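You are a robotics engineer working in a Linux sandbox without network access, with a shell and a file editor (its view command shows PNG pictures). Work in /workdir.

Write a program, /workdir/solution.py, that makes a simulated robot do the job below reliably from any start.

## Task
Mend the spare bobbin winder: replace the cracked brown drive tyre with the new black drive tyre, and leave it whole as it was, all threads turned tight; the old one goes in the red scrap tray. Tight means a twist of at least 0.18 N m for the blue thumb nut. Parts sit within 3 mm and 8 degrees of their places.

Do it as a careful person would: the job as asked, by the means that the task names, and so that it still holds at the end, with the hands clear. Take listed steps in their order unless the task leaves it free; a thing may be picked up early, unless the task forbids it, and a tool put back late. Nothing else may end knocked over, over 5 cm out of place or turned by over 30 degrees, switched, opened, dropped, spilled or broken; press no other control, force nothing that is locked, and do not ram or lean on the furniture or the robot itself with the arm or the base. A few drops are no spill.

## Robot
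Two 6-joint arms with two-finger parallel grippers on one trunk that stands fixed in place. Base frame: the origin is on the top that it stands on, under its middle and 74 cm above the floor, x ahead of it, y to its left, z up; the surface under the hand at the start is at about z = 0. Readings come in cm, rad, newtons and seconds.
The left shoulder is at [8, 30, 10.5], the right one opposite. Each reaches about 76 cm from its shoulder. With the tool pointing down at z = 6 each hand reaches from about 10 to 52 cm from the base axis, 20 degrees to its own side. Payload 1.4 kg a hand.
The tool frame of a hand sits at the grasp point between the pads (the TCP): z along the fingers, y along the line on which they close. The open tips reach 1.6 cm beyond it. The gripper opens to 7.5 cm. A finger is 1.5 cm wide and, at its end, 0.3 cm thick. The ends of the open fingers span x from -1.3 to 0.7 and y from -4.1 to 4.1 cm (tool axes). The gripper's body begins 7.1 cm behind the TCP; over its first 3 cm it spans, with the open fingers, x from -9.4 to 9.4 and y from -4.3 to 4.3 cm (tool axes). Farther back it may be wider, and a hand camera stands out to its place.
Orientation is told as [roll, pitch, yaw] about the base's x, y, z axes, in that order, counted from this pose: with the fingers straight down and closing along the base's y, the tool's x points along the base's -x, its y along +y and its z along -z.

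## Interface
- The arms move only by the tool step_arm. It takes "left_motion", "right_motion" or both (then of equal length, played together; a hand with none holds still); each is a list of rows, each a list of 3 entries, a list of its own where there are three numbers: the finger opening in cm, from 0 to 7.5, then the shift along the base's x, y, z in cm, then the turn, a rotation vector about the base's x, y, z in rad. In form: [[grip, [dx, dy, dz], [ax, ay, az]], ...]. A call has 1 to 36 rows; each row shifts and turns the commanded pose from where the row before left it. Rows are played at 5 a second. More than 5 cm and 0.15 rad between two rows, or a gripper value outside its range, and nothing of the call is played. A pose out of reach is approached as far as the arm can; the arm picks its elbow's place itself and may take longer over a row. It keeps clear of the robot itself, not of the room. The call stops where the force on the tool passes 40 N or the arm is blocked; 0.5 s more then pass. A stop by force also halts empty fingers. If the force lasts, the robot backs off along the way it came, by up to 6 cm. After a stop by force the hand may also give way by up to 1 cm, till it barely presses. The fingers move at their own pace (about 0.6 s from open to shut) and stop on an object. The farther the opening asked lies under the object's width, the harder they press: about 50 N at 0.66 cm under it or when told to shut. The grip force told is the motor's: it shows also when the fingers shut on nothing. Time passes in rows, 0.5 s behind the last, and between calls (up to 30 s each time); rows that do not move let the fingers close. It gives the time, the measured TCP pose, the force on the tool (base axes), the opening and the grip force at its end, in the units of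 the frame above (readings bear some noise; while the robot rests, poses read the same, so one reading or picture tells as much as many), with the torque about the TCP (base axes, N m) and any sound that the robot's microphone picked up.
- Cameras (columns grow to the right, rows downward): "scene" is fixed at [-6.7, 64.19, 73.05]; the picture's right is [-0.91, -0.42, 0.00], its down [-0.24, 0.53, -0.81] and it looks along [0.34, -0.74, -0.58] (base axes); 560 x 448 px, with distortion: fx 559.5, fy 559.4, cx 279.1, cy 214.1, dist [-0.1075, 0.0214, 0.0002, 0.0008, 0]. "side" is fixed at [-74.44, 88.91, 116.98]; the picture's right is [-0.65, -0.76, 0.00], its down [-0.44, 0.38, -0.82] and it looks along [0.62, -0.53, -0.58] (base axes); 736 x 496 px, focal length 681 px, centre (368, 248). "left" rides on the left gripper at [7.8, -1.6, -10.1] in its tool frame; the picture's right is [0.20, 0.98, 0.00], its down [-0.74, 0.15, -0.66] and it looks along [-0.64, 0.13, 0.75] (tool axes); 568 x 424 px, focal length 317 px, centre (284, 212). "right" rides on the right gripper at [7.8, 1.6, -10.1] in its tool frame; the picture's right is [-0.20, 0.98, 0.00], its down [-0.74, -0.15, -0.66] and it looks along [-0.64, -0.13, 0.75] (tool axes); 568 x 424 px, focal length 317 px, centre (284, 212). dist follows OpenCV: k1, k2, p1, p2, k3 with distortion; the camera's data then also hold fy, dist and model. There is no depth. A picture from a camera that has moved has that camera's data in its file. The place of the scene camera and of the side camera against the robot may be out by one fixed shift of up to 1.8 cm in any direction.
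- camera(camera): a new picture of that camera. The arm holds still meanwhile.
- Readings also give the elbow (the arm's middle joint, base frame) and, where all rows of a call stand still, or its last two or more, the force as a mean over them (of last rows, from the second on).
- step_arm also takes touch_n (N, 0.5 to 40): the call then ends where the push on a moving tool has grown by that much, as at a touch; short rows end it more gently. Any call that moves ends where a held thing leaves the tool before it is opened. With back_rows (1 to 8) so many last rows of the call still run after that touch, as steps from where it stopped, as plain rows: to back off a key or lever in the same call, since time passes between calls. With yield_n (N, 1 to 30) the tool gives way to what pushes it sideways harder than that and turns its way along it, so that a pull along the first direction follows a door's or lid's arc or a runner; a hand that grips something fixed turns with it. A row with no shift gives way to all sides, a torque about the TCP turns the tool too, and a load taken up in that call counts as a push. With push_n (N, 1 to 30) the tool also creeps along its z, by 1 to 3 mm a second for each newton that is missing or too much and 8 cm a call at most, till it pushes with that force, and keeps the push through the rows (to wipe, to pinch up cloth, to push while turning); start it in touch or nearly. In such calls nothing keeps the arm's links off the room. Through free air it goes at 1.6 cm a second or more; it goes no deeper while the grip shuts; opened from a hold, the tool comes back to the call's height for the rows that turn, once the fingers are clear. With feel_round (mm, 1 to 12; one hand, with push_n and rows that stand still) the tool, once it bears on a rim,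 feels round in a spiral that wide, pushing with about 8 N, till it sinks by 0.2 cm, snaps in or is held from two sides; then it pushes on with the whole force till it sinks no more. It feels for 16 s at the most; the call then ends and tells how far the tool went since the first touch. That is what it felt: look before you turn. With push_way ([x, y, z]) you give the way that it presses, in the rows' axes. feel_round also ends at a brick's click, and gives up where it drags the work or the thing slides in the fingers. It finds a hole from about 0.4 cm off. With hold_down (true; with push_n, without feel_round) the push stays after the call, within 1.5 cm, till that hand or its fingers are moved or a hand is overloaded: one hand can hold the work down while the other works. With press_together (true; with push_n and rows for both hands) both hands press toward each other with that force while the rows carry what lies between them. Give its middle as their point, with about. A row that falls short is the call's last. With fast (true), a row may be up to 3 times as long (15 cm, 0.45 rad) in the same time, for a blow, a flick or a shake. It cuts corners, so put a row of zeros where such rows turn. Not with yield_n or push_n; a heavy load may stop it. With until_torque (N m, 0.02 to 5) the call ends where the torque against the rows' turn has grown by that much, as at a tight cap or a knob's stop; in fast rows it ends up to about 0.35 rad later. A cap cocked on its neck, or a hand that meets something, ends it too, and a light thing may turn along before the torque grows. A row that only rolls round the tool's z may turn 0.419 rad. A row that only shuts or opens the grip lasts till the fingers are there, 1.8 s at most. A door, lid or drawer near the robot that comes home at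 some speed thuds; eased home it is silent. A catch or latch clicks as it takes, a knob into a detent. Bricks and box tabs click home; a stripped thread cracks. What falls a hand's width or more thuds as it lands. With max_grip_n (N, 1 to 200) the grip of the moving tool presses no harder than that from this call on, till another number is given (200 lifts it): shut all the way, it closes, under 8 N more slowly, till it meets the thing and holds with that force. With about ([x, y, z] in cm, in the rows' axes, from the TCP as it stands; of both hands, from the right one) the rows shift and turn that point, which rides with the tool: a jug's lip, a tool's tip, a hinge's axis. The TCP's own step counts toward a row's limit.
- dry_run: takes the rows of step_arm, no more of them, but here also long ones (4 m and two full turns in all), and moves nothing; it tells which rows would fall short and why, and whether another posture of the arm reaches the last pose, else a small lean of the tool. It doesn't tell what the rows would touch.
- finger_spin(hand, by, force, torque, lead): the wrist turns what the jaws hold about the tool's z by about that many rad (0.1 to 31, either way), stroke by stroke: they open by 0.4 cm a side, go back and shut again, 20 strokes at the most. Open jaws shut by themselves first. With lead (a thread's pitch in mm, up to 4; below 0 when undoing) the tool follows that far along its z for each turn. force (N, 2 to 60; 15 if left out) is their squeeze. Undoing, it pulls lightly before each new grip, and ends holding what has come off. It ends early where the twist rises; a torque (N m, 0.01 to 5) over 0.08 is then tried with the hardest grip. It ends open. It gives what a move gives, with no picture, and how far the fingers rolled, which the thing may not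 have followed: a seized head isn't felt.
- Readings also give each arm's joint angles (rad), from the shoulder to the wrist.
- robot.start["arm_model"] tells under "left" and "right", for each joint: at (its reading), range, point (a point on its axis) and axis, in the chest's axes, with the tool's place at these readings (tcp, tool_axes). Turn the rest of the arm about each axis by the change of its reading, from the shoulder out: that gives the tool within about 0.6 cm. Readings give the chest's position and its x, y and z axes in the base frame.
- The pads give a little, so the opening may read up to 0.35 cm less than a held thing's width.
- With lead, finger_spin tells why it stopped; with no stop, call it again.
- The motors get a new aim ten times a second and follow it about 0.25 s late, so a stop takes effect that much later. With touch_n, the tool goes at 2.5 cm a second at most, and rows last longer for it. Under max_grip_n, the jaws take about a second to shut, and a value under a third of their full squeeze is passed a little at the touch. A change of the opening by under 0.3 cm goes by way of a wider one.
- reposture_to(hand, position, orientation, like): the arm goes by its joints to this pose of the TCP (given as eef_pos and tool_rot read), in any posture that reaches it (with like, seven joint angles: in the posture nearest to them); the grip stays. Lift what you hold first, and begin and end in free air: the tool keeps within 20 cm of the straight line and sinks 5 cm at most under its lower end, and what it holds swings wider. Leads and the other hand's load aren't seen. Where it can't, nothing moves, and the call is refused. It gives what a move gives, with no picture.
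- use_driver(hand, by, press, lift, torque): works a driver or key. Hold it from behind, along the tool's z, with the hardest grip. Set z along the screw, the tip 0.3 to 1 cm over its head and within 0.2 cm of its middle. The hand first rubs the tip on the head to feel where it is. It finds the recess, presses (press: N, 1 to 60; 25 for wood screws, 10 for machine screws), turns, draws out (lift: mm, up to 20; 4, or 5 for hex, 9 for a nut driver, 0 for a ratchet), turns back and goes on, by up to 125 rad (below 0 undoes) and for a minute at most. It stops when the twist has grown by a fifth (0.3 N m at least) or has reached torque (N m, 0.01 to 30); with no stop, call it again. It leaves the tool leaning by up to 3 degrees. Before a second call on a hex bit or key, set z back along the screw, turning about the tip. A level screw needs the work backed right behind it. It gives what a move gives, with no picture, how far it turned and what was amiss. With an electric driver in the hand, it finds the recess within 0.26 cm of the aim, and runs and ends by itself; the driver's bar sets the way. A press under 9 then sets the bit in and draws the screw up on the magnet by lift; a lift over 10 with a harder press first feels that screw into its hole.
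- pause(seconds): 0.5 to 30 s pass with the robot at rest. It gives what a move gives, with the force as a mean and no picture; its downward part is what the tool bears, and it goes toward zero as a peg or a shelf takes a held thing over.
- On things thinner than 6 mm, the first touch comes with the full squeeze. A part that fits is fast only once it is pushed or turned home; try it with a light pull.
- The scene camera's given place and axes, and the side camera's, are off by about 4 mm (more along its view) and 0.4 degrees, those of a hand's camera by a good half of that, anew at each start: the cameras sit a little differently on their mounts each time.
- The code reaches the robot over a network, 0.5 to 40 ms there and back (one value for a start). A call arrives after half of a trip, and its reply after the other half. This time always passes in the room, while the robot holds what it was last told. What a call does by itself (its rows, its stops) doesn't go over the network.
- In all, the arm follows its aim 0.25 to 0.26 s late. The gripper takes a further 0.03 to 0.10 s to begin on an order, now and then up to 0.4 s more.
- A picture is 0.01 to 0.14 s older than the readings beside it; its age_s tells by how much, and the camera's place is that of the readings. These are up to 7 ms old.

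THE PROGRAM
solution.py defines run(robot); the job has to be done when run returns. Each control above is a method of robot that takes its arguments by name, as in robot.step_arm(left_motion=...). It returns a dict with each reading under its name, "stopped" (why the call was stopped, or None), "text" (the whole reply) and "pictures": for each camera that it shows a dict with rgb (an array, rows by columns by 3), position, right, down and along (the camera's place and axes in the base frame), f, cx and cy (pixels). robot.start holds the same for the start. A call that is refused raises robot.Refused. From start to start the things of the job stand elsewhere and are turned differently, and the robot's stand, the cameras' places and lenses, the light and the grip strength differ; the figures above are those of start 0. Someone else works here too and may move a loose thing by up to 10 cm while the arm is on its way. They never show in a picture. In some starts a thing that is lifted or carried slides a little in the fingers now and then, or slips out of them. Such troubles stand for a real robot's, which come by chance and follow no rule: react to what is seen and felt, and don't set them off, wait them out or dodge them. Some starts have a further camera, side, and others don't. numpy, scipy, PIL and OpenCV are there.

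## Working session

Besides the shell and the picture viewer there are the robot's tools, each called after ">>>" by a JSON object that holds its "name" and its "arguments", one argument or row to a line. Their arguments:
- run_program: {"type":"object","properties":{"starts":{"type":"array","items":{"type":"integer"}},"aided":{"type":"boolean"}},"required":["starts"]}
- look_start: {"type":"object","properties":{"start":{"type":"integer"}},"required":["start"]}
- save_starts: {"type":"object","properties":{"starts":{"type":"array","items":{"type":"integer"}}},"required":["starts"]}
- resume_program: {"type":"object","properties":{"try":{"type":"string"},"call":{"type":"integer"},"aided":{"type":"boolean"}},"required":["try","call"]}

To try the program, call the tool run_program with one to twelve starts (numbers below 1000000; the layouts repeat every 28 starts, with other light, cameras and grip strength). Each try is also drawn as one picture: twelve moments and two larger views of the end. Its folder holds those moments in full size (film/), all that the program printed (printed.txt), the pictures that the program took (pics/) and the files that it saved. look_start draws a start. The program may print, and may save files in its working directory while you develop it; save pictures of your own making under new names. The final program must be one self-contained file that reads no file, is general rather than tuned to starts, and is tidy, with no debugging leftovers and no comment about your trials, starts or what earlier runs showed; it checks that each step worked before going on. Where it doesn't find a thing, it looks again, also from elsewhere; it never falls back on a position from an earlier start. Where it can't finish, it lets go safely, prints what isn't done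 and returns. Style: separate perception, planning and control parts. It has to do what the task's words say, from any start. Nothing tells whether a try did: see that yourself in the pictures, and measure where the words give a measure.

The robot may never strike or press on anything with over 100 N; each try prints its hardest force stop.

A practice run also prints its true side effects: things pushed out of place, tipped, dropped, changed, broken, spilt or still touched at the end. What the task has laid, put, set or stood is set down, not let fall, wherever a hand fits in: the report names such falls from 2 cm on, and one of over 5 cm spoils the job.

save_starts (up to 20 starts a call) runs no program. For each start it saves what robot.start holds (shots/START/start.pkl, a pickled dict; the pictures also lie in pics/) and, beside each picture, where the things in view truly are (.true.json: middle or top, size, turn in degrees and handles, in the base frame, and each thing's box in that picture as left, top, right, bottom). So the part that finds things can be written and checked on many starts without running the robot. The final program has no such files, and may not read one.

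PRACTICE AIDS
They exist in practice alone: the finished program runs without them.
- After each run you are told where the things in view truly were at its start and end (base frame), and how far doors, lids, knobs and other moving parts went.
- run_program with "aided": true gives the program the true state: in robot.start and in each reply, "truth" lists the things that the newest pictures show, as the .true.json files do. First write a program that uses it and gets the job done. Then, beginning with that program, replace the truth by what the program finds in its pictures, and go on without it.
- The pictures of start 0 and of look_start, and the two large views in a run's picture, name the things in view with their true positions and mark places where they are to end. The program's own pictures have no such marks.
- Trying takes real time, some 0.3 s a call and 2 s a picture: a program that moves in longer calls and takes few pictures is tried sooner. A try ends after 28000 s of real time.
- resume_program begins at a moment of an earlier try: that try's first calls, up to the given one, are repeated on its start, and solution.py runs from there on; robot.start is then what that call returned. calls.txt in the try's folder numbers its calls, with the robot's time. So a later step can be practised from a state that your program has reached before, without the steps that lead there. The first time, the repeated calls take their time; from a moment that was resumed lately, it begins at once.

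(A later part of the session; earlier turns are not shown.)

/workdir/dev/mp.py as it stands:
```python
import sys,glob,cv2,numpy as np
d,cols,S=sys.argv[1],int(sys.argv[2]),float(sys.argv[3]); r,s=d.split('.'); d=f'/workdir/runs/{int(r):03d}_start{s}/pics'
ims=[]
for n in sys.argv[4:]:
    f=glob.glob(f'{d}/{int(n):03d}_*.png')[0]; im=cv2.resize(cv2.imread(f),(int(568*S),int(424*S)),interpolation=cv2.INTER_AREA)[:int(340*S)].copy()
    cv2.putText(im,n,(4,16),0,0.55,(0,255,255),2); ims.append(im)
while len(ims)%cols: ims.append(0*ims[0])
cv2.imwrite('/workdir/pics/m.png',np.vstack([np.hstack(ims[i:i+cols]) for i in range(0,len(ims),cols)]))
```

View /workdir/pics/m3.png

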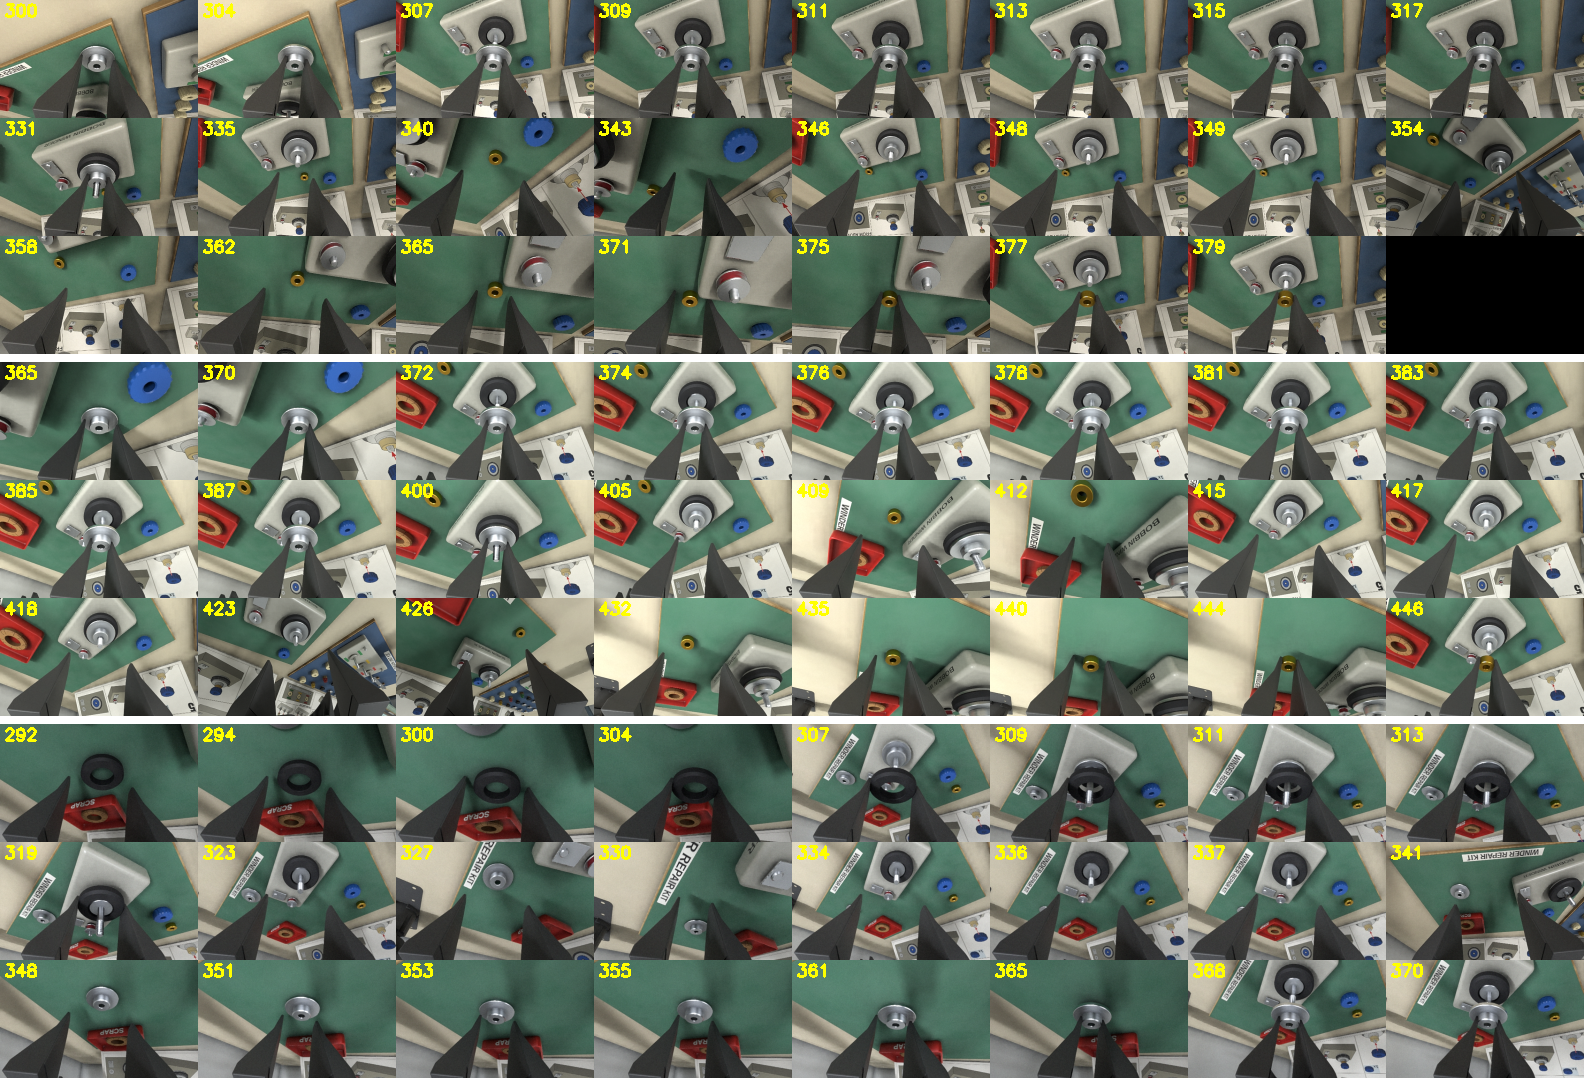

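>>> {"name": "run_program", "arguments": {
  "starts": [228,229,230,231,232,233,234,235,236,237,238,239],
  "aided": false
}}

```text
start 228: the program ran to its end; ended at 689 s after 493 calls; force stops 0; side effects: none; picture: runs/030_start228/film.png
truly, at the start (base frame, cm): spare winder body middle [24.0, 4.5, 5.6], turned -83.0 degrees; black drive tyre middle [21.7, -16.1, 1.8], turned 125.0 degrees; clamp plate middle [23.8, 6.7, 7.3], turned -83.0 degrees; blue thumb nut middle [23.8, 6.7, 9.9], turned -83.0 degrees; cracked brown drive tyre middle [23.8, 6.7, 6.0], turned -83.0 degrees; scrap tray top [36.1, -10.1, 1.6], turned 97.0 degrees; red cone spring middle [42.2, 30.0, 2.9], turned -90.0 degrees; green cone spring middle [36.0, 30.0, 2.9], turned -90.0 degrees; tension knob middle [42.2, 23.6, 2.2], turned -90.0 degrees; tension knob middle [36.0, 23.6, 2.2], turned -90.0 degrees; black release collar middle [42.2, 36.4, 2.4], turned -90.0 degrees; black release collar middle [36.0, 36.4, 2.4], turned -90.0 degrees; yellow cone spring middle [48.4, 30.0, 2.9], turned -90.0 degrees; tension knob middle [48.4, 23.6, 2.2], turned -90.0 degrees; black release collar middle [48.4, 36.4, 2.4], turned -90.0 degrees; tension unit base middle [27.2, 29.4, 4.5], turned -90.0 degrees
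truly, at the end (base frame, cm): spare winder body middle [24.0, 4.6, 5.6], turned -83.0 degrees; black drive tyre middle [23.7, 6.8, 6.0], turned 138.0 degrees; clamp plate middle [23.7, 6.8, 7.3], turned -113.0 degrees; brass collar middle [23.7, 6.8, 8.5], turned -81.0 degrees; blue thumb nut middle [23.7, 6.7, 9.9], turned -125.0 degrees; cracked brown drive tyre middle [36.2, -10.2, 2.2], turned -40.0 degrees; scrap tray top [36.1, -10.1, 1.6], turned 97.0 degrees; red cone spring middle [42.2, 30.0, 2.9], turned -90.0 degrees; green cone spring middle [36.0, 30.0, 2.9], turned -90.0 degrees; black release collar middle [42.2, 36.4, 2.4], turned -90.0 degrees; black release collar middle [36.0, 36.4, 2.4], turned -90.0 degrees; yellow cone spring middle [48.4, 30.0, 2.9], turned -90.0 degrees; black release collar middle [48.4, 36.4, 2.4], turned -90.0 degrees; tension unit base middle [27.2, 29.4, 4.5], turned -90.0 degrees; tension unit kit board middle [36.0, 39.6, 1.3], turned -90.0 degrees; tension disc middle [42.2, 42.8, 2.3], turned -90.0 degrees
The thumb nut is done up with about 0.44 N m.
The winder is mended.

start 229: the program ran to its end; ended at 648 s after 457 calls; force stops 0; side effects: none; picture: runs/030_start229/film.png
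truly, at the start (base frame, cm): spare winder body middle [28.0, 8.9, 5.6], turned -85.0 degrees; black drive tyre middle [14.5, 12.7, 1.8], turned -160.0 degrees; clamp plate middle [27.8, 11.1, 7.3], turned -85.0 degrees; blue thumb nut middle [27.8, 11.1, 9.9], turned -85.0 degrees; cracked brown drive tyre middle [27.8, 11.1, 6.0], turned -85.0 degrees; scrap tray top [34.0, -14.2, 1.6], turned -93.0 degrees; tension knob middle [37.2, 28.6, 2.2], turned -90.0 degrees; tension knob middle [43.4, 28.6, 2.2], turned -90.0 degrees; red cone spring middle [37.2, 35.0, 2.9], turned -90.0 degrees; yellow cone spring middle [43.4, 35.0, 2.9], turned -90.0 degrees; tension knob middle [31.0, 28.6, 2.2], turned -90.0 degrees; green cone spring middle [31.0, 35.0, 2.9], turned -90.0 degrees; black release collar middle [37.2, 41.4, 2.4], turned -90.0 degrees; black release collar middle [43.4, 41.4, 2.4], turned -90.0 degrees; black release collar middle [31.0, 41.4, 2.4], turned -90.0 degrees; red scrap tray middle [34.0, -14.2, 2.3], turned -93.0 degrees
truly, at the end (base frame, cm): spare winder body middle [28.0, 8.9, 5.6], turned -85.0 degrees; black drive tyre middle [27.8, 11.1, 6.0], turned -179.0 degrees; clamp plate middle [27.8, 11.2, 7.3], turned -80.0 degrees; brass collar middle [27.8, 11.1, 8.5], turned -87.0 degrees; blue thumb nut middle [27.8, 11.1, 9.9], turned -113.0 degrees; cracked brown drive tyre middle [34.2, -14.8, 2.2], turned -85.0 degrees; scrap tray top [34.0, -14.2, 1.6], turned -93.0 degrees; tension knob middle [37.2, 28.6, 2.2], turned -90.0 degrees; tension knob middle [43.4, 28.6, 2.2], turned -90.0 degrees; red cone spring middle [37.2, 35.0, 2.9], turned -90.0 degrees; yellow cone spring middle [43.4, 35.0, 2.9], turned -90.0 degrees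; tension knob middle [31.0, 28.6, 2.2], turned -90.0 degrees; green cone spring middle [31.0, 35.0, 2.9], turned -90.0 degrees; black release collar middle [37.2, 41.4, 2.4], turned -90.0 degrees; black release collar middle [43.4, 41.4, 2.4], turned -90.0 degrees; black release collar middle [31.0, 41.4, 2.4], turned -90.0 degrees
The thumb nut is done up with about 0.36 N m.
The winder is mended.

start 230: the program ran to its end; ended at 736 s after 553 calls; force stops 0; side effects: none; picture: runs/030_start230/film.png
truly, at the start (base frame, cm): spare winder body middle [36.7, -7.9, 5.6], turned -70.0 degrees; black drive tyre middle [20.6, -13.1, 1.8], turned 78.0 degrees; clamp plate middle [35.9, -5.8, 7.3], turned -70.0 degrees; blue thumb nut middle [35.9, -5.8, 9.9], turned -70.0 degrees; cracked brown drive tyre middle [35.9, -5.8, 6.0], turned -70.0 degrees; scrap tray top [30.1, -31.8, 1.6], turned 120.0 degrees; black release collar middle [42.2, 26.4, 2.4], turned -90.0 degrees; tension disc middle [42.2, 32.8, 2.3], turned -90.0 degrees; black release collar middle [36.0, 26.4, 2.4], turned -90.0 degrees; tension disc middle [36.0, 32.8, 2.3], turned -90.0 degrees; tension unit kit board middle [36.0, 29.6, 1.3], turned -90.0 degrees; black release collar middle [48.4, 26.4, 2.4], turned -90.0 degrees; tension disc middle [48.4, 32.8, 2.3], turned -90.0 degrees; red cone spring middle [42.2, 20.0, 2.9], turned -90.0 degrees; green cone spring middle [36.0, 20.0, 2.9], turned -90.0 degrees; tension disc middle [42.2, 39.2, 2.3], turned -90.0 degrees
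truly, at the end (base frame, cm): spare winder body middle [36.7, -7.8, 5.6], turned -70.0 degrees; black drive tyre middle [35.9, -5.7, 6.0], turned 111.0 degrees; clamp plate middle [35.9, -5.7, 7.3], turned -80.0 degrees; blue thumb nut middle [35.9, -5.8, 9.9], turned -50.0 degrees; cracked brown drive tyre middle [29.8, -31.9, 2.2], turned -113.0 degrees; scrap tray top [30.1, -31.8, 1.6], turned 120.0 degrees; black release collar middle [42.2, 26.4, 2.4], turned -90.0 degrees; tension disc middle [42.2, 32.8, 2.3], turned -90.0 degrees; black release collar middle [36.0, 26.4, 2.4], turned -90.0 degrees; tension disc middle [36.0, 32.8, 2.3], turned -90.0 degrees; tension unit kit board middle [36.0, 29.6, 1.3], turned -90.0 degrees; black release collar middle [48.4, 26.4, 2.4], turned -90.0 degrees; tension disc middle [48.4, 32.8, 2.3], turned -90.0 degrees; red cone spring middle [42.2, 20.0, 2.9], turned -90.0 degrees; tension disc middle [42.2, 39.2, 2.3], turned -90.0 degrees; green cone spring middle [36.0, 20.0, 2.9], turned -90.0 degrees
The thumb nut is done up with about 0.37 N m.
The winder is mended.

start 231: the program ran to its end; ended at 715 s after 510 calls; force stops 0; side effects: none; picture: runs/030_start231/film.png
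truly, at the start (base frame, cm): spare winder body middle [31.3, 1.8, 5.6], turned -76.0 degrees; black drive tyre middle [23.3, -13.5, 1.8], turned -91.0 degrees; clamp plate middle [30.8, 4.0, 7.3], turned -76.0 degrees; brass collar middle [30.8, 4.0, 8.5], turned -76.0 degrees; blue thumb nut middle [30.8, 4.0, 9.9], turned -76.0 degrees; cracked brown drive tyre middle [30.8, 4.0, 6.0], turned -76.0 degrees; scrap tray top [41.7, -19.1, 1.6], turned -80.0 degrees; red cone spring middle [42.2, 30.0, 2.9], turned -90.0 degrees; green cone spring middle [36.0, 30.0, 2.9], turned -90.0 degrees; tension knob middle [42.2, 23.6, 2.2], turned -90.0 degrees; tension knob middle [36.0, 23.6, 2.2], turned -90.0 degrees; black release collar middle [42.2, 36.4, 2.4], turned -90.0 degrees; black release collar middle [36.0, 36.4, 2.4], turned -90.0 degrees; yellow cone spring middle [48.4, 30.0, 2.9], turned -90.0 degrees; tension knob middle [48.4, 23.6, 2.2], turned -90.0 degrees; black release collar middle [48.4, 36.4, 2.4], turned -90.0 degrees
truly, at the end (base frame, cm): spare winder body middle [31.3, 1.8, 5.6], turned -76.0 degrees; black drive tyre middle [30.8, 3.9, 6.0], turned -71.0 degrees; clamp plate middle [30.7, 3.9, 7.3], turned -74.0 degrees; brass collar middle [30.8, 4.0, 8.5], turned -93.0 degrees; blue thumb nut middle [30.7, 4.0, 9.9], turned -141.0 degrees; cracked brown drive tyre middle [41.4, -19.2, 2.2], turned -18.0 degrees; scrap tray top [41.7, -19.1, 1.6], turned -80.0 degrees; red cone spring middle [42.2, 30.0, 2.9], turned -90.0 degrees; green cone spring middle [36.0, 30.0, 2.9], turned -90.0 degrees; tension knob middle [42.2, 23.6, 2.2], turned -90.0 degrees; tension knob middle [36.0, 23.6, 2.2], turned -90.0 degrees; black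 release collar middle [42.2, 36.4, 2.4], turned -90.0 degrees; black release collar middle [36.0, 36.4, 2.4], turned -90.0 degrees; yellow cone spring middle [48.4, 30.0, 2.9], turned -90.0 degrees; red scrap tray middle [41.7, -19.1, 2.3], turned -80.0 degrees; tension knob middle [48.4, 23.6, 2.2], turned -90.0 degrees
The thumb nut is done up with about 0.36 N m.
The winder is mended.

start 232: the program ran to its end; ended at 672 s after 474 calls; force stops 0; side effects: none; picture: runs/030_start232/film.png
truly, at the start (base frame, cm): spare winder body middle [25.3, 8.9, 5.6], turned -101.0 degrees; black drive tyre middle [14.2, -12.3, 1.8], turned -125.0 degrees; clamp plate middle [25.8, 11.0, 7.3], turned -101.0 degrees; brass collar middle [25.8, 11.0, 8.5], turned -101.0 degrees; blue thumb nut middle [25.8, 11.0, 9.9], turned -101.0 degrees; cracked brown drive tyre middle [25.8, 11.0, 6.0], turned -101.0 degrees; scrap tray top [33.1, -14.2, 1.6], turned -94.0 degrees; tension knob middle [37.2, 28.6, 2.2], turned -90.0 degrees; tension knob middle [43.4, 28.6, 2.2], turned -90.0 degrees; red cone spring middle [37.2, 35.0, 2.9], turned -90.0 degrees; yellow cone spring middle [43.4, 35.0, 2.9], turned -90.0 degrees; tension knob middle [31.0, 28.6, 2.2], turned -90.0 degrees; green cone spring middle [31.0, 35.0, 2.9], turned -90.0 degrees; black release collar middle [37.2, 41.4, 2.4], turned -90.0 degrees; black release collar middle [43.4, 41.4, 2.4], turned -90.0 degrees; black release collar middle [31.0, 41.4, 2.4], turned -90.0 degrees
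truly, at the end (base frame, cm): spare winder body middle [25.3, 8.9, 5.6], turned -101.0 degrees; black drive tyre middle [25.8, 11.0, 6.0], turned -75.0 degrees; clamp plate middle [25.8, 11.1, 7.3], turned -113.0 degrees; brass collar middle [25.8, 11.1, 8.5], turned -113.0 degrees; blue thumb nut middle [25.8, 11.0, 9.9], turned -138.0 degrees; cracked brown drive tyre middle [33.2, -14.7, 2.2], turned -98.0 degrees; scrap tray top [33.1, -14.2, 1.6], turned -94.0 degrees; tension knob middle [37.2, 28.6, 2.2], turned -90.0 degrees; tension knob middle [43.4, 28.6, 2.2], turned -90.0 degrees; red cone spring middle [37.2, 35.0, 2.9], turned -90.0 degrees; yellow cone spring middle [43.4, 35.0, 2.9], turned -90.0 degrees; tension knob middle [31.0, 28.6, 2.2], turned -90.0 degrees; green cone spring middle [31.0, 35.0, 2.9], turned -90.0 degrees; black release collar middle [37.2, 41.4, 2.4], turned -90.0 degrees; black release collar middle [43.4, 41.4, 2.4], turned -90.0 degrees; black release collar middle [31.0, 41.4, 2.4], turned -90.0 degrees
The thumb nut is done up with about 0.34 N m.
The winder is mended.

start 233: the program ran to its end; ended at 813 s after 562 calls; force stops 0; side effects: none; picture: runs/030_start233/film.png
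truly, at the start (base frame, cm): spare winder body middle [36.5, -7.8, 5.6], turned -85.0 degrees; black drive tyre middle [20.4, -8.2, 1.8], turned 155.0 degrees; clamp plate middle [36.3, -5.6, 7.3], turned -85.0 degrees; blue thumb nut middle [36.3, -5.6, 9.9], turned -85.0 degrees; cracked brown drive tyre middle [36.3, -5.6, 6.0], turned -85.0 degrees; scrap tray top [39.7, -27.2, 1.6], turned -94.0 degrees; black release collar middle [42.2, 26.4, 2.4], turned -90.0 degrees; tension disc middle [42.2, 32.8, 2.3], turned -90.0 degrees; black release collar middle [36.0, 26.4, 2.4], turned -90.0 degrees; red scrap tray middle [39.7, -27.2, 2.3], turned -94.0 degrees; tension disc middle [36.0, 32.8, 2.3], turned -90.0 degrees; tension unit kit board middle [36.0, 29.6, 1.3], turned -90.0 degrees; black release collar middle [48.4, 26.4, 2.4], turned -90.0 degrees; red cone spring middle [42.2, 20.0, 2.9], turned -90.0 degrees; tension disc middle [48.4, 32.8, 2.3], turned -90.0 degrees; green cone spring middle [36.0, 20.0, 2.9], turned -90.0 degrees
truly, at the end (base frame, cm): spare winder body middle [36.5, -7.8, 5.6], turned -85.0 degrees; black drive tyre middle [36.3, -5.6, 6.0], turned 136.0 degrees; clamp plate middle [36.3, -5.6, 7.3], turned -87.0 degrees; brass collar middle [36.3, -5.6, 8.5], turned -33.0 degrees; blue thumb nut middle [36.3, -5.6, 9.9], turned -33.0 degrees; cracked brown drive tyre middle [39.6, -27.4, 2.2], turned -101.0 degrees; scrap tray top [39.7, -27.2, 1.6], turned -94.0 degrees; black release collar middle [42.2, 26.4, 2.4], turned -90.0 degrees; black release collar middle [36.0, 26.4, 2.4], turned -90.0 degrees; red scrap tray middle [39.7, -27.2, 2.3], turned -94.0 degrees; tension disc middle [42.2, 32.8, 2.3], turned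 -90.0 degrees; tension disc middle [36.0, 32.8, 2.3], turned -90.0 degrees; tension unit kit board middle [36.0, 29.6, 1.3], turned -90.0 degrees; green cone spring middle [36.0, 20.0, 2.9], turned -90.0 degrees; black release collar middle [48.4, 26.4, 2.4], turned -90.0 degrees; tension disc middle [48.4, 32.8, 2.3], turned -90.0 degrees
take off the brass collar: the brass collar slipped out of the fingers
take off the brass collar: the brass collar slipped out of the fingers
The thumb nut is done up with about 0.39 N m.
The winder is mended.

start 234: the program ran to its end; ended at 913 s after 718 calls; force stops 0; side effects: none; picture: runs/030_start234/film.png
truly, at the start (base frame, cm): spare winder body middle [36.4, 5.3, 5.6], turned -129.0 degrees; black drive tyre middle [21.7, 9.8, 1.8], turned -156.0 degrees; clamp plate middle [37.8, 7.0, 7.3], turned -129.0 degrees; brass collar middle [37.8, 7.0, 8.5], turned -129.0 degrees; blue thumb nut middle [37.8, 7.0, 9.9], turned -129.0 degrees; cracked brown drive tyre middle [37.8, 7.0, 6.0], turned -129.0 degrees; scrap tray top [32.2, -10.4, 1.6], turned 174.0 degrees; red cone spring middle [42.2, 30.0, 2.9], turned -90.0 degrees; green cone spring middle [36.0, 30.0, 2.9], turned -90.0 degrees; tension knob middle [42.2, 23.6, 2.2], turned -90.0 degrees; tension knob middle [36.0, 23.6, 2.2], turned -90.0 degrees; black release collar middle [42.2, 36.4, 2.4], turned -90.0 degrees; black release collar middle [36.0, 36.4, 2.4], turned -90.0 degrees; yellow cone spring middle [48.4, 30.0, 2.9], turned -90.0 degrees; tension knob middle [48.4, 23.6, 2.2], turned -90.0 degrees; black release collar middle [48.4, 36.4, 2.4], turned -90.0 degrees
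truly, at the end (base frame, cm): spare winder body middle [36.4, 5.3, 5.6], turned -129.0 degrees; black drive tyre middle [37.8, 7.0, 6.0], turned -140.0 degrees; clamp plate middle [37.8, 7.0, 7.3], turned -137.0 degrees; brass collar middle [37.8, 7.1, 8.5], turned -134.0 degrees; blue thumb nut middle [37.8, 7.0, 9.9], turned -112.0 degrees; cracked brown drive tyre middle [32.3, -11.1, 2.2], turned -164.0 degrees; scrap tray top [32.2, -10.4, 1.6], turned 174.0 degrees; red cone spring middle [42.2, 30.0, 2.9], turned -90.0 degrees; green cone spring middle [36.0, 30.0, 2.9], turned -90.0 degrees; tension knob middle [42.2, 23.6, 2.2], turned -90.0 degrees; tension knob middle [36.0, 23.6, 2.2], turned -90.0 degrees; black release collar middle [42.2, 36.4, 2.4], turned -90.0 degrees; black release collar middle [36.0, 36.4, 2.4], turned -90.0 degrees; yellow cone spring middle [48.4, 30.0, 2.9], turned -90.0 degrees; tension knob middle [48.4, 23.6, 2.2], turned -90.0 degrees; black release collar middle [48.4, 36.4, 2.4], turned -90.0 degrees
The thumb nut is done up with about 0.27 N m.
The winder is mended.

start 235: the program ran to its end; ended at 698 s after 488 calls; force stops 0; side effects: none; picture: runs/030_start235/film.png
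truly, at the start (base frame, cm): spare winder body middle [20.1, 6.2, 5.6], turned -93.0 degrees; black drive tyre middle [16.1, -13.4, 1.8], turned -161.0 degrees; clamp plate middle [20.2, 8.4, 7.3], turned -93.0 degrees; brass collar middle [20.2, 8.4, 8.5], turned -93.0 degrees; blue thumb nut middle [20.2, 8.4, 9.9], turned -93.0 degrees; cracked brown drive tyre middle [20.2, 8.4, 6.0], turned -93.0 degrees; scrap tray top [34.8, -15.7, 1.6], turned -91.0 degrees; red cone spring middle [37.2, 30.0, 2.9], turned -90.0 degrees; yellow cone spring middle [43.4, 30.0, 2.9], turned -90.0 degrees; tension knob middle [37.2, 23.6, 2.2], turned -90.0 degrees; tension knob middle [43.4, 23.6, 2.2], turned -90.0 degrees; black release collar middle [37.2, 36.4, 2.4], turned -90.0 degrees; black release collar middle [43.4, 36.4, 2.4], turned -90.0 degrees; green cone spring middle [31.0, 30.0, 2.9], turned -90.0 degrees; tension knob middle [31.0, 23.6, 2.2], turned -90.0 degrees; black release collar middle [31.0, 36.4, 2.4], turned -90.0 degrees
truly, at the end (base frame, cm): spare winder body middle [20.0, 6.2, 5.6], turned -93.0 degrees; black drive tyre middle [20.1, 8.4, 6.0], turned -142.0 degrees; clamp plate middle [20.2, 8.4, 7.3], turned -96.0 degrees; brass collar middle [20.1, 8.4, 8.5], turned -96.0 degrees; blue thumb nut middle [20.1, 8.4, 9.9], turned -123.0 degrees; cracked brown drive tyre middle [34.5, -15.9, 2.2], turned -157.0 degrees; scrap tray top [34.7, -15.7, 1.6], turned -91.0 degrees; red cone spring middle [37.2, 30.0, 2.9], turned -90.0 degrees; yellow cone spring middle [43.4, 30.0, 2.9], turned -90.0 degrees; tension knob middle [37.2, 23.6, 2.2], turned -90.0 degrees; tension knob middle [43.4, 23.6, 2.2], turned -90.0 degrees; black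 release collar middle [37.2, 36.4, 2.4], turned -90.0 degrees; black release collar middle [43.4, 36.4, 2.4], turned -90.0 degrees; green cone spring middle [31.0, 30.0, 2.9], turned -90.0 degrees; tension knob middle [31.0, 23.6, 2.2], turned -90.0 degrees; black release collar middle [31.0, 36.4, 2.4], turned -90.0 degrees
The thumb nut is done up with about 0.35 N m.
The winder is mended.

start 236: the program ran to its end; ended at 709 s after 492 calls; force stops 0; side effects: none; picture: runs/030_start236/film.png
truly, at the start (base frame, cm): spare winder body middle [28.8, 3.4, 5.6], turned -74.0 degrees; black drive tyre middle [19.1, -13.3, 1.8], turned -60.0 degrees; clamp plate middle [28.1, 5.5, 7.3], turned -74.0 degrees; blue thumb nut middle [28.1, 5.5, 9.9], turned -74.0 degrees; cracked brown drive tyre middle [28.1, 5.5, 6.0], turned -74.0 degrees; scrap tray top [39.8, -16.3, 1.6], turned -84.0 degrees; red cone spring middle [42.2, 30.0, 2.9], turned -90.0 degrees; green cone spring middle [36.0, 30.0, 2.9], turned -90.0 degrees; tension knob middle [42.2, 23.6, 2.2], turned -90.0 degrees; tension knob middle [36.0, 23.6, 2.2], turned -90.0 degrees; black release collar middle [42.2, 36.4, 2.4], turned -90.0 degrees; black release collar middle [36.0, 36.4, 2.4], turned -90.0 degrees; yellow cone spring middle [48.4, 30.0, 2.9], turned -90.0 degrees; tension knob middle [48.4, 23.6, 2.2], turned -90.0 degrees; black release collar middle [48.4, 36.4, 2.4], turned -90.0 degrees; tension unit kit board middle [36.0, 39.6, 1.3], turned -90.0 degrees
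truly, at the end (base frame, cm): spare winder body middle [28.7, 3.4, 5.6], turned -73.0 degrees; black drive tyre middle [28.1, 5.5, 6.0], turned -33.0 degrees; clamp plate middle [28.1, 5.5, 7.3], turned -71.0 degrees; brass collar middle [28.1, 5.5, 8.5], turned -71.0 degrees; blue thumb nut middle [28.1, 5.5, 9.9], turned -102.0 degrees; cracked brown drive tyre middle [39.7, -16.5, 2.2], turned -96.0 degrees; scrap tray top [39.8, -16.3, 1.6], turned -84.0 degrees; red cone spring middle [42.2, 30.0, 2.9], turned -90.0 degrees; green cone spring middle [36.0, 30.0, 2.9], turned -90.0 degrees; tension knob middle [42.2, 23.6, 2.2], turned -90.0 degrees; tension knob middle [36.0, 23.6, 2.2], turned -90.0 degrees; black release collar middle [42.2, 36.4, 2.4], turned -90.0 degrees; black release collar middle [36.0, 36.4, 2.4], turned -90.0 degrees; yellow cone spring middle [48.4, 30.0, 2.9], turned -90.0 degrees; tension knob middle [48.4, 23.6, 2.2], turned -90.0 degrees; black release collar middle [48.4, 36.4, 2.4], turned -90.0 degrees
The thumb nut is done up with about 0.33 N m.
The winder is mended.

start 237: the program ran to its end; ended at 663 s after 478 calls; force stops 0; side effects: none; picture: runs/030_start237/film.png
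truly, at the start (base frame, cm): spare winder body middle [30.2, 3.2, 5.6], turned -108.0 degrees; black drive tyre middle [20.3, 0.1, 1.8], turned -102.0 degrees; clamp plate middle [30.9, 5.3, 7.3], turned -108.0 degrees; brass collar middle [30.9, 5.3, 8.5], turned -108.0 degrees; blue thumb nut middle [30.9, 5.3, 9.9], turned -108.0 degrees; cracked brown drive tyre middle [30.9, 5.3, 6.0], turned -108.0 degrees; scrap tray top [26.7, -17.2, 1.6], turned -123.0 degrees; red cone spring middle [42.2, 30.0, 2.9], turned -90.0 degrees; green cone spring middle [36.0, 30.0, 2.9], turned -90.0 degrees; tension knob middle [42.2, 23.6, 2.2], turned -90.0 degrees; tension knob middle [36.0, 23.6, 2.2], turned -90.0 degrees; black release collar middle [42.2, 36.4, 2.4], turned -90.0 degrees; black release collar middle [36.0, 36.4, 2.4], turned -90.0 degrees; yellow cone spring middle [48.4, 30.0, 2.9], turned -90.0 degrees; tension knob middle [48.4, 23.6, 2.2], turned -90.0 degrees; black release collar middle [48.4, 36.4, 2.4], turned -90.0 degrees
truly, at the end (base frame, cm): spare winder body middle [30.2, 3.2, 5.6], turned -108.0 degrees; black drive tyre middle [30.9, 5.3, 6.0], turned -146.0 degrees; clamp plate middle [30.9, 5.3, 7.3], turned -118.0 degrees; brass collar middle [30.9, 5.3, 8.5], turned -153.0 degrees; blue thumb nut middle [30.9, 5.3, 9.9], turned -110.0 degrees; cracked brown drive tyre middle [26.6, -17.6, 2.2], turned -130.0 degrees; scrap tray top [26.7, -17.2, 1.6], turned -123.0 degrees; red cone spring middle [42.2, 30.0, 2.9], turned -90.0 degrees; green cone spring middle [36.0, 30.0, 2.9], turned -90.0 degrees; tension knob middle [42.2, 23.6, 2.2], turned -90.0 degrees; tension knob middle [36.0, 23.6, 2.2], turned -90.0 degrees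; black release collar middle [42.2, 36.4, 2.4], turned -90.0 degrees; black release collar middle [36.0, 36.4, 2.4], turned -90.0 degrees; yellow cone spring middle [48.4, 30.0, 2.9], turned -90.0 degrees; tension knob middle [48.4, 23.6, 2.2], turned -90.0 degrees; black release collar middle [48.4, 36.4, 2.4], turned -90.0 degrees
The thumb nut is done up with about 0.40 N m.
The winder is mended.

start 238: the program ran to its end; ended at 726 s after 525 calls; force stops 0; side effects: none; picture: runs/030_start238/film.png
truly, at the start (base frame, cm): spare winder body middle [24.8, 3.8, 5.6], turned -59.0 degrees; black drive tyre middle [11.7, 5.7, 1.6], turned 113.0 degrees; clamp plate middle [23.6, 5.7, 7.3], turned -59.0 degrees; blue thumb nut middle [23.6, 5.7, 9.9], turned -59.0 degrees; cracked brown drive tyre middle [23.6, 5.7, 6.0], turned -59.0 degrees; scrap tray top [37.1, -14.6, 1.6], turned -83.0 degrees; tension knob middle [37.2, 28.6, 2.2], turned -90.0 degrees; tension knob middle [43.4, 28.6, 2.2], turned -90.0 degrees; red cone spring middle [37.2, 35.0, 2.9], turned -90.0 degrees; yellow cone spring middle [43.4, 35.0, 2.9], turned -90.0 degrees; tension knob middle [31.0, 28.6, 2.2], turned -90.0 degrees; green cone spring middle [31.0, 35.0, 2.9], turned -90.0 degrees; black release collar middle [37.2, 41.4, 2.4], turned -90.0 degrees; black release collar middle [43.4, 41.4, 2.4], turned -90.0 degrees; black release collar middle [31.0, 41.4, 2.4], turned -90.0 degrees; red scrap tray middle [37.1, -14.6, 2.3], turned -83.0 degrees
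truly, at the end (base frame, cm): spare winder body middle [24.8, 3.8, 5.6], turned -59.0 degrees; black drive tyre middle [23.6, 5.7, 6.0], turned -70.0 degrees; clamp plate middle [23.6, 5.7, 7.3], turned -44.0 degrees; brass collar middle [23.6, 5.7, 8.5], turned -62.0 degrees; blue thumb nut middle [23.6, 5.7, 9.9], turned -76.0 degrees; cracked brown drive tyre middle [37.0, -14.6, 2.2], turned -101.0 degrees; scrap tray top [37.1, -14.5, 1.6], turned -83.0 degrees; tension knob middle [37.2, 28.6, 2.2], turned -90.0 degrees; tension knob middle [43.4, 28.6, 2.2], turned -90.0 degrees; red cone spring middle [37.2, 35.0, 2.9], turned -90.0 degrees; yellow cone spring middle [43.4, 35.0, 2.9], turned -90.0 degrees; tension knob middle [31.0, 28.6, 2.2], turned -90.0 degrees; green cone spring middle [31.0, 35.0, 2.9], turned -90.0 degrees; black release collar middle [37.2, 41.4, 2.4], turned -90.0 degrees; black release collar middle [43.4, 41.4, 2.4], turned -90.0 degrees; red scrap tray middle [37.1, -14.5, 2.3], turned -83.0 degrees
The thumb nut is done up with about 0.27 N m.
The winder is mended.

start 239: the program ran to its end; ended at 830 s after 585 calls; force stops 0; side effects: none; picture: runs/030_start239/film.png
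truly, at the start (base frame, cm): spare winder body middle [26.2, -4.1, 5.6], turned -80.0 degrees; black drive tyre middle [16.4, -19.6, 1.8], turned 82.0 degrees; clamp plate middle [25.9, -1.9, 7.3], turned -80.0 degrees; brass collar middle [25.9, -1.9, 8.5], turned -80.0 degrees; blue thumb nut middle [25.9, -1.9, 9.9], turned -80.0 degrees; cracked brown drive tyre middle [25.9, -1.9, 6.0], turned -80.0 degrees; scrap tray top [35.6, -26.2, 1.6], turned -88.0 degrees; black release collar middle [37.2, 26.4, 2.4], turned -90.0 degrees; tension disc middle [37.2, 32.8, 2.3], turned -90.0 degrees; black release collar middle [43.4, 26.4, 2.4], turned -90.0 degrees; tension disc middle [43.4, 32.8, 2.3], turned -90.0 degrees; red scrap tray middle [35.6, -26.2, 2.3], turned -88.0 degrees; black release collar middle [31.0, 26.4, 2.4], turned -90.0 degrees; tension disc middle [31.0, 32.8, 2.3], turned -90.0 degrees; red cone spring middle [37.2, 20.0, 2.9], turned -90.0 degrees; tension disc middle [37.2, 39.2, 2.3], turned -90.0 degrees
truly, at the end (base frame, cm): spare winder body middle [26.2, -4.1, 5.6], turned -81.0 degrees; black drive tyre middle [25.8, -1.9, 6.0], turned -176.0 degrees; clamp plate middle [25.8, -1.9, 7.3], turned -138.0 degrees; brass collar middle [25.8, -1.9, 8.5], turned 91.0 degrees; blue thumb nut middle [25.8, -1.9, 9.9], turned -29.0 degrees; cracked brown drive tyre middle [35.7, -26.4, 2.2], turned -138.0 degrees; scrap tray top [35.9, -26.2, 1.6], turned -90.0 degrees; tension disc middle [37.2, 32.8, 2.3], turned -90.0 degrees; tension disc middle [43.4, 32.8, 2.3], turned -90.0 degrees; black release collar middle [37.2, 26.4, 2.4], turned -90.0 degrees; black release collar middle [43.4, 26.4, 2.4], turned -90.0 degrees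; red scrap tray middle [35.9, -26.2, 2.3], turned -90.0 degrees; tension disc middle [37.2, 39.2, 2.3], turned -90.0 degrees; tension disc middle [43.4, 39.2, 2.3], turned -90.0 degrees; tension disc middle [31.0, 32.8, 2.3], turned -90.0 degrees; black release collar middle [31.0, 26.4, 2.4], turned -90.0 degrees
fit the brass collar: the brass collar slipped out of the fingers
The thumb nut is done up with about 0.36 N m.
The winder is mended.
```

```bash
cd /workdir; cat > dev/mr.sh <<'E'
#!/bin/bash
# mr.sh RUN START from to cols scale [max]
cd /workdir; N=$(ls runs/$(printf %03d $1)_start$2/pics/*.png | xargs -n1 basename | cut -d_ -f1 | sed 's/^0*//' | awk -v a=$3 -v b=$4 '$1>=a && $1<=b' | head -${7:-200}); python dev/mp.py $1.$2 $5 $6 $N
E
chmod +x dev/mr.sh; dev/mr.sh 30 233 185 320 8 0.35 40; cp pics/m.png pics/ma.png; dev/mr.sh 30 239 400 520 8 0.35 32; cp pics/m.png pics/mb.png; dev/mr.sh 30 230 570 999 8 0.35 8; python -c "
import cv2,numpy as np
cv2.imwrite('pics/m3.png',np.vstack([np.vstack([cv2.imread(f'pics/m{s}.png'),np.full((8,1584,3),255,np.uint8)]) for s in ('a','b','')]))"
```

```text
(no output)
```

View /workdir/pics/m3.png

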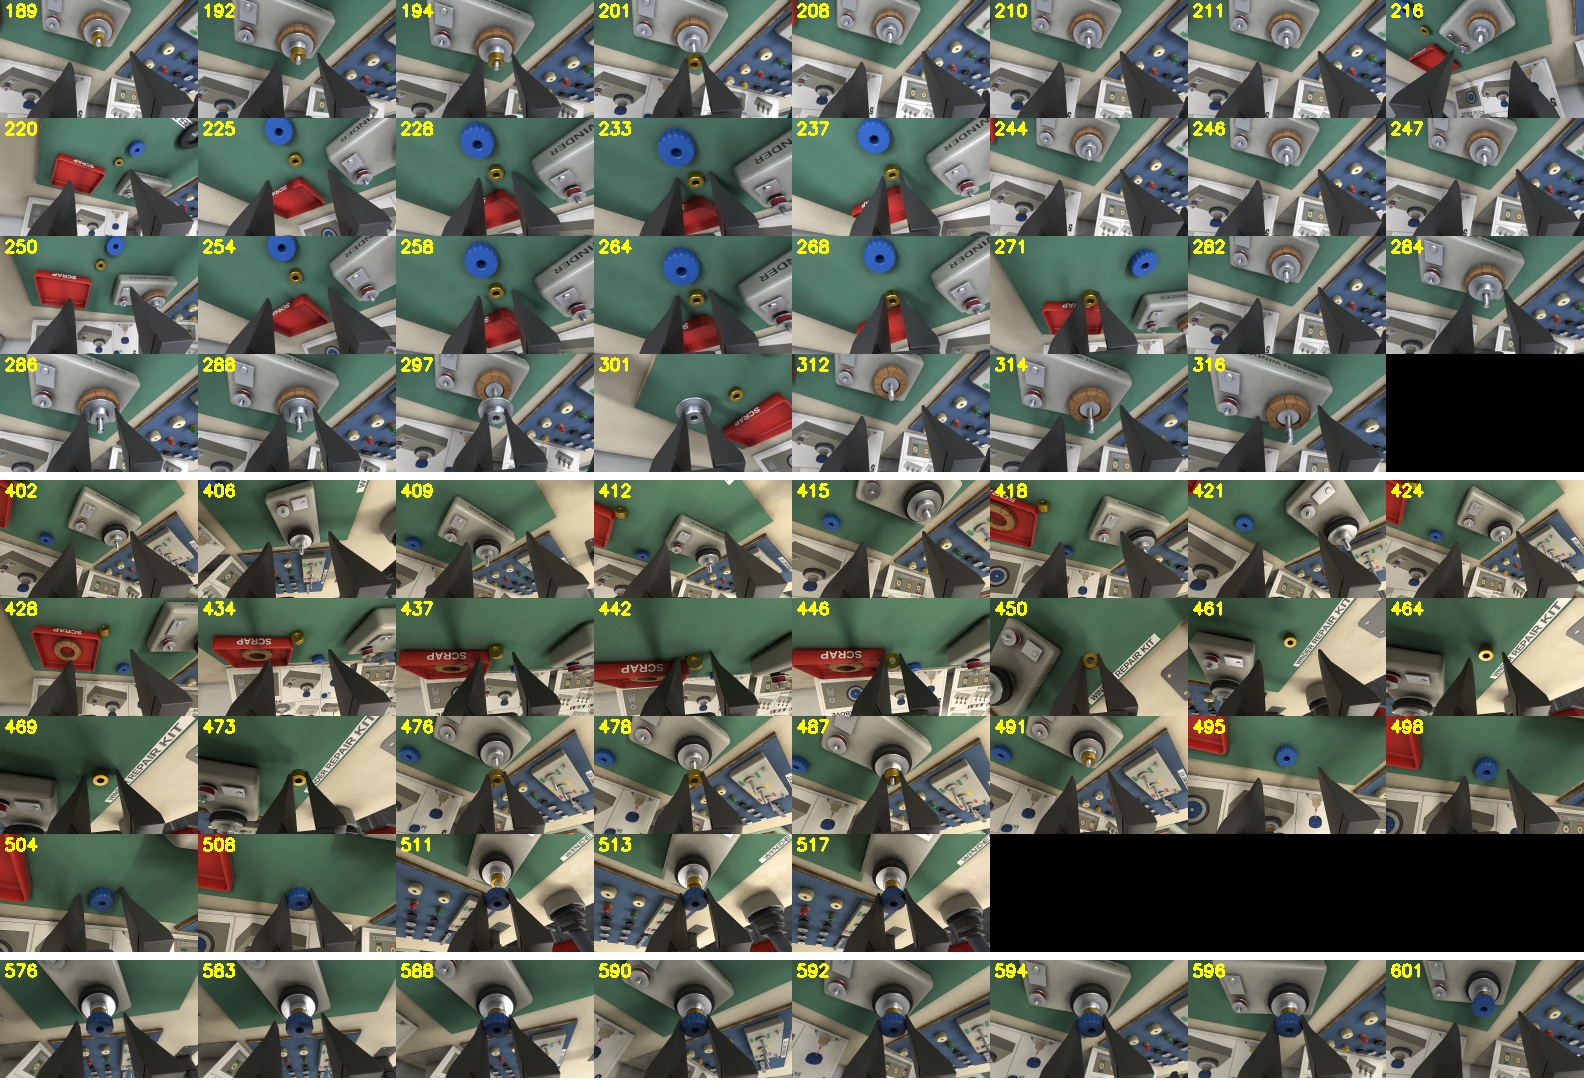

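```bash
cd /workdir; ls runs/030_start234/pics/*.png | xargs -n1 basename | cut -d_ -f1 | tr '\n' ' '; N=$(ls runs/030_start234/pics/*.png | xargs -n1 basename | cut -d_ -f1 | sed 's/^0*//' | awk '$1>=20 && NR%2==0'); python dev/mp.py 30.234 10 0.28 $N
```

```text
000 000 000 000 007 009 011 018 020 023 024 025 026 029 032 033 036 039 041 043 051 060 069 072 081 089 098 107 115 124 132 140 148 156 164 172 182 192 202 212 222 232 242 251 259 260 264 273 275 277 285 289 298 300 302 304 315 319 331 333 335 337 339 352 355 365 370 373 379 383 385 387 389 391 393 395 403 408 412 415 421 425 427 429 431 433 435 437 453 457 461 464 470 475 477 479 481 483 485 487 497 501 505 508 515 519 521 523 527 534 542 549 556 564 571 578 586 593 600 608 615 622 629 637 644 651 658 666 673 680 687 695 702 709 717 719 721 728 730 737 744 752 759 763 765 767 772 
```

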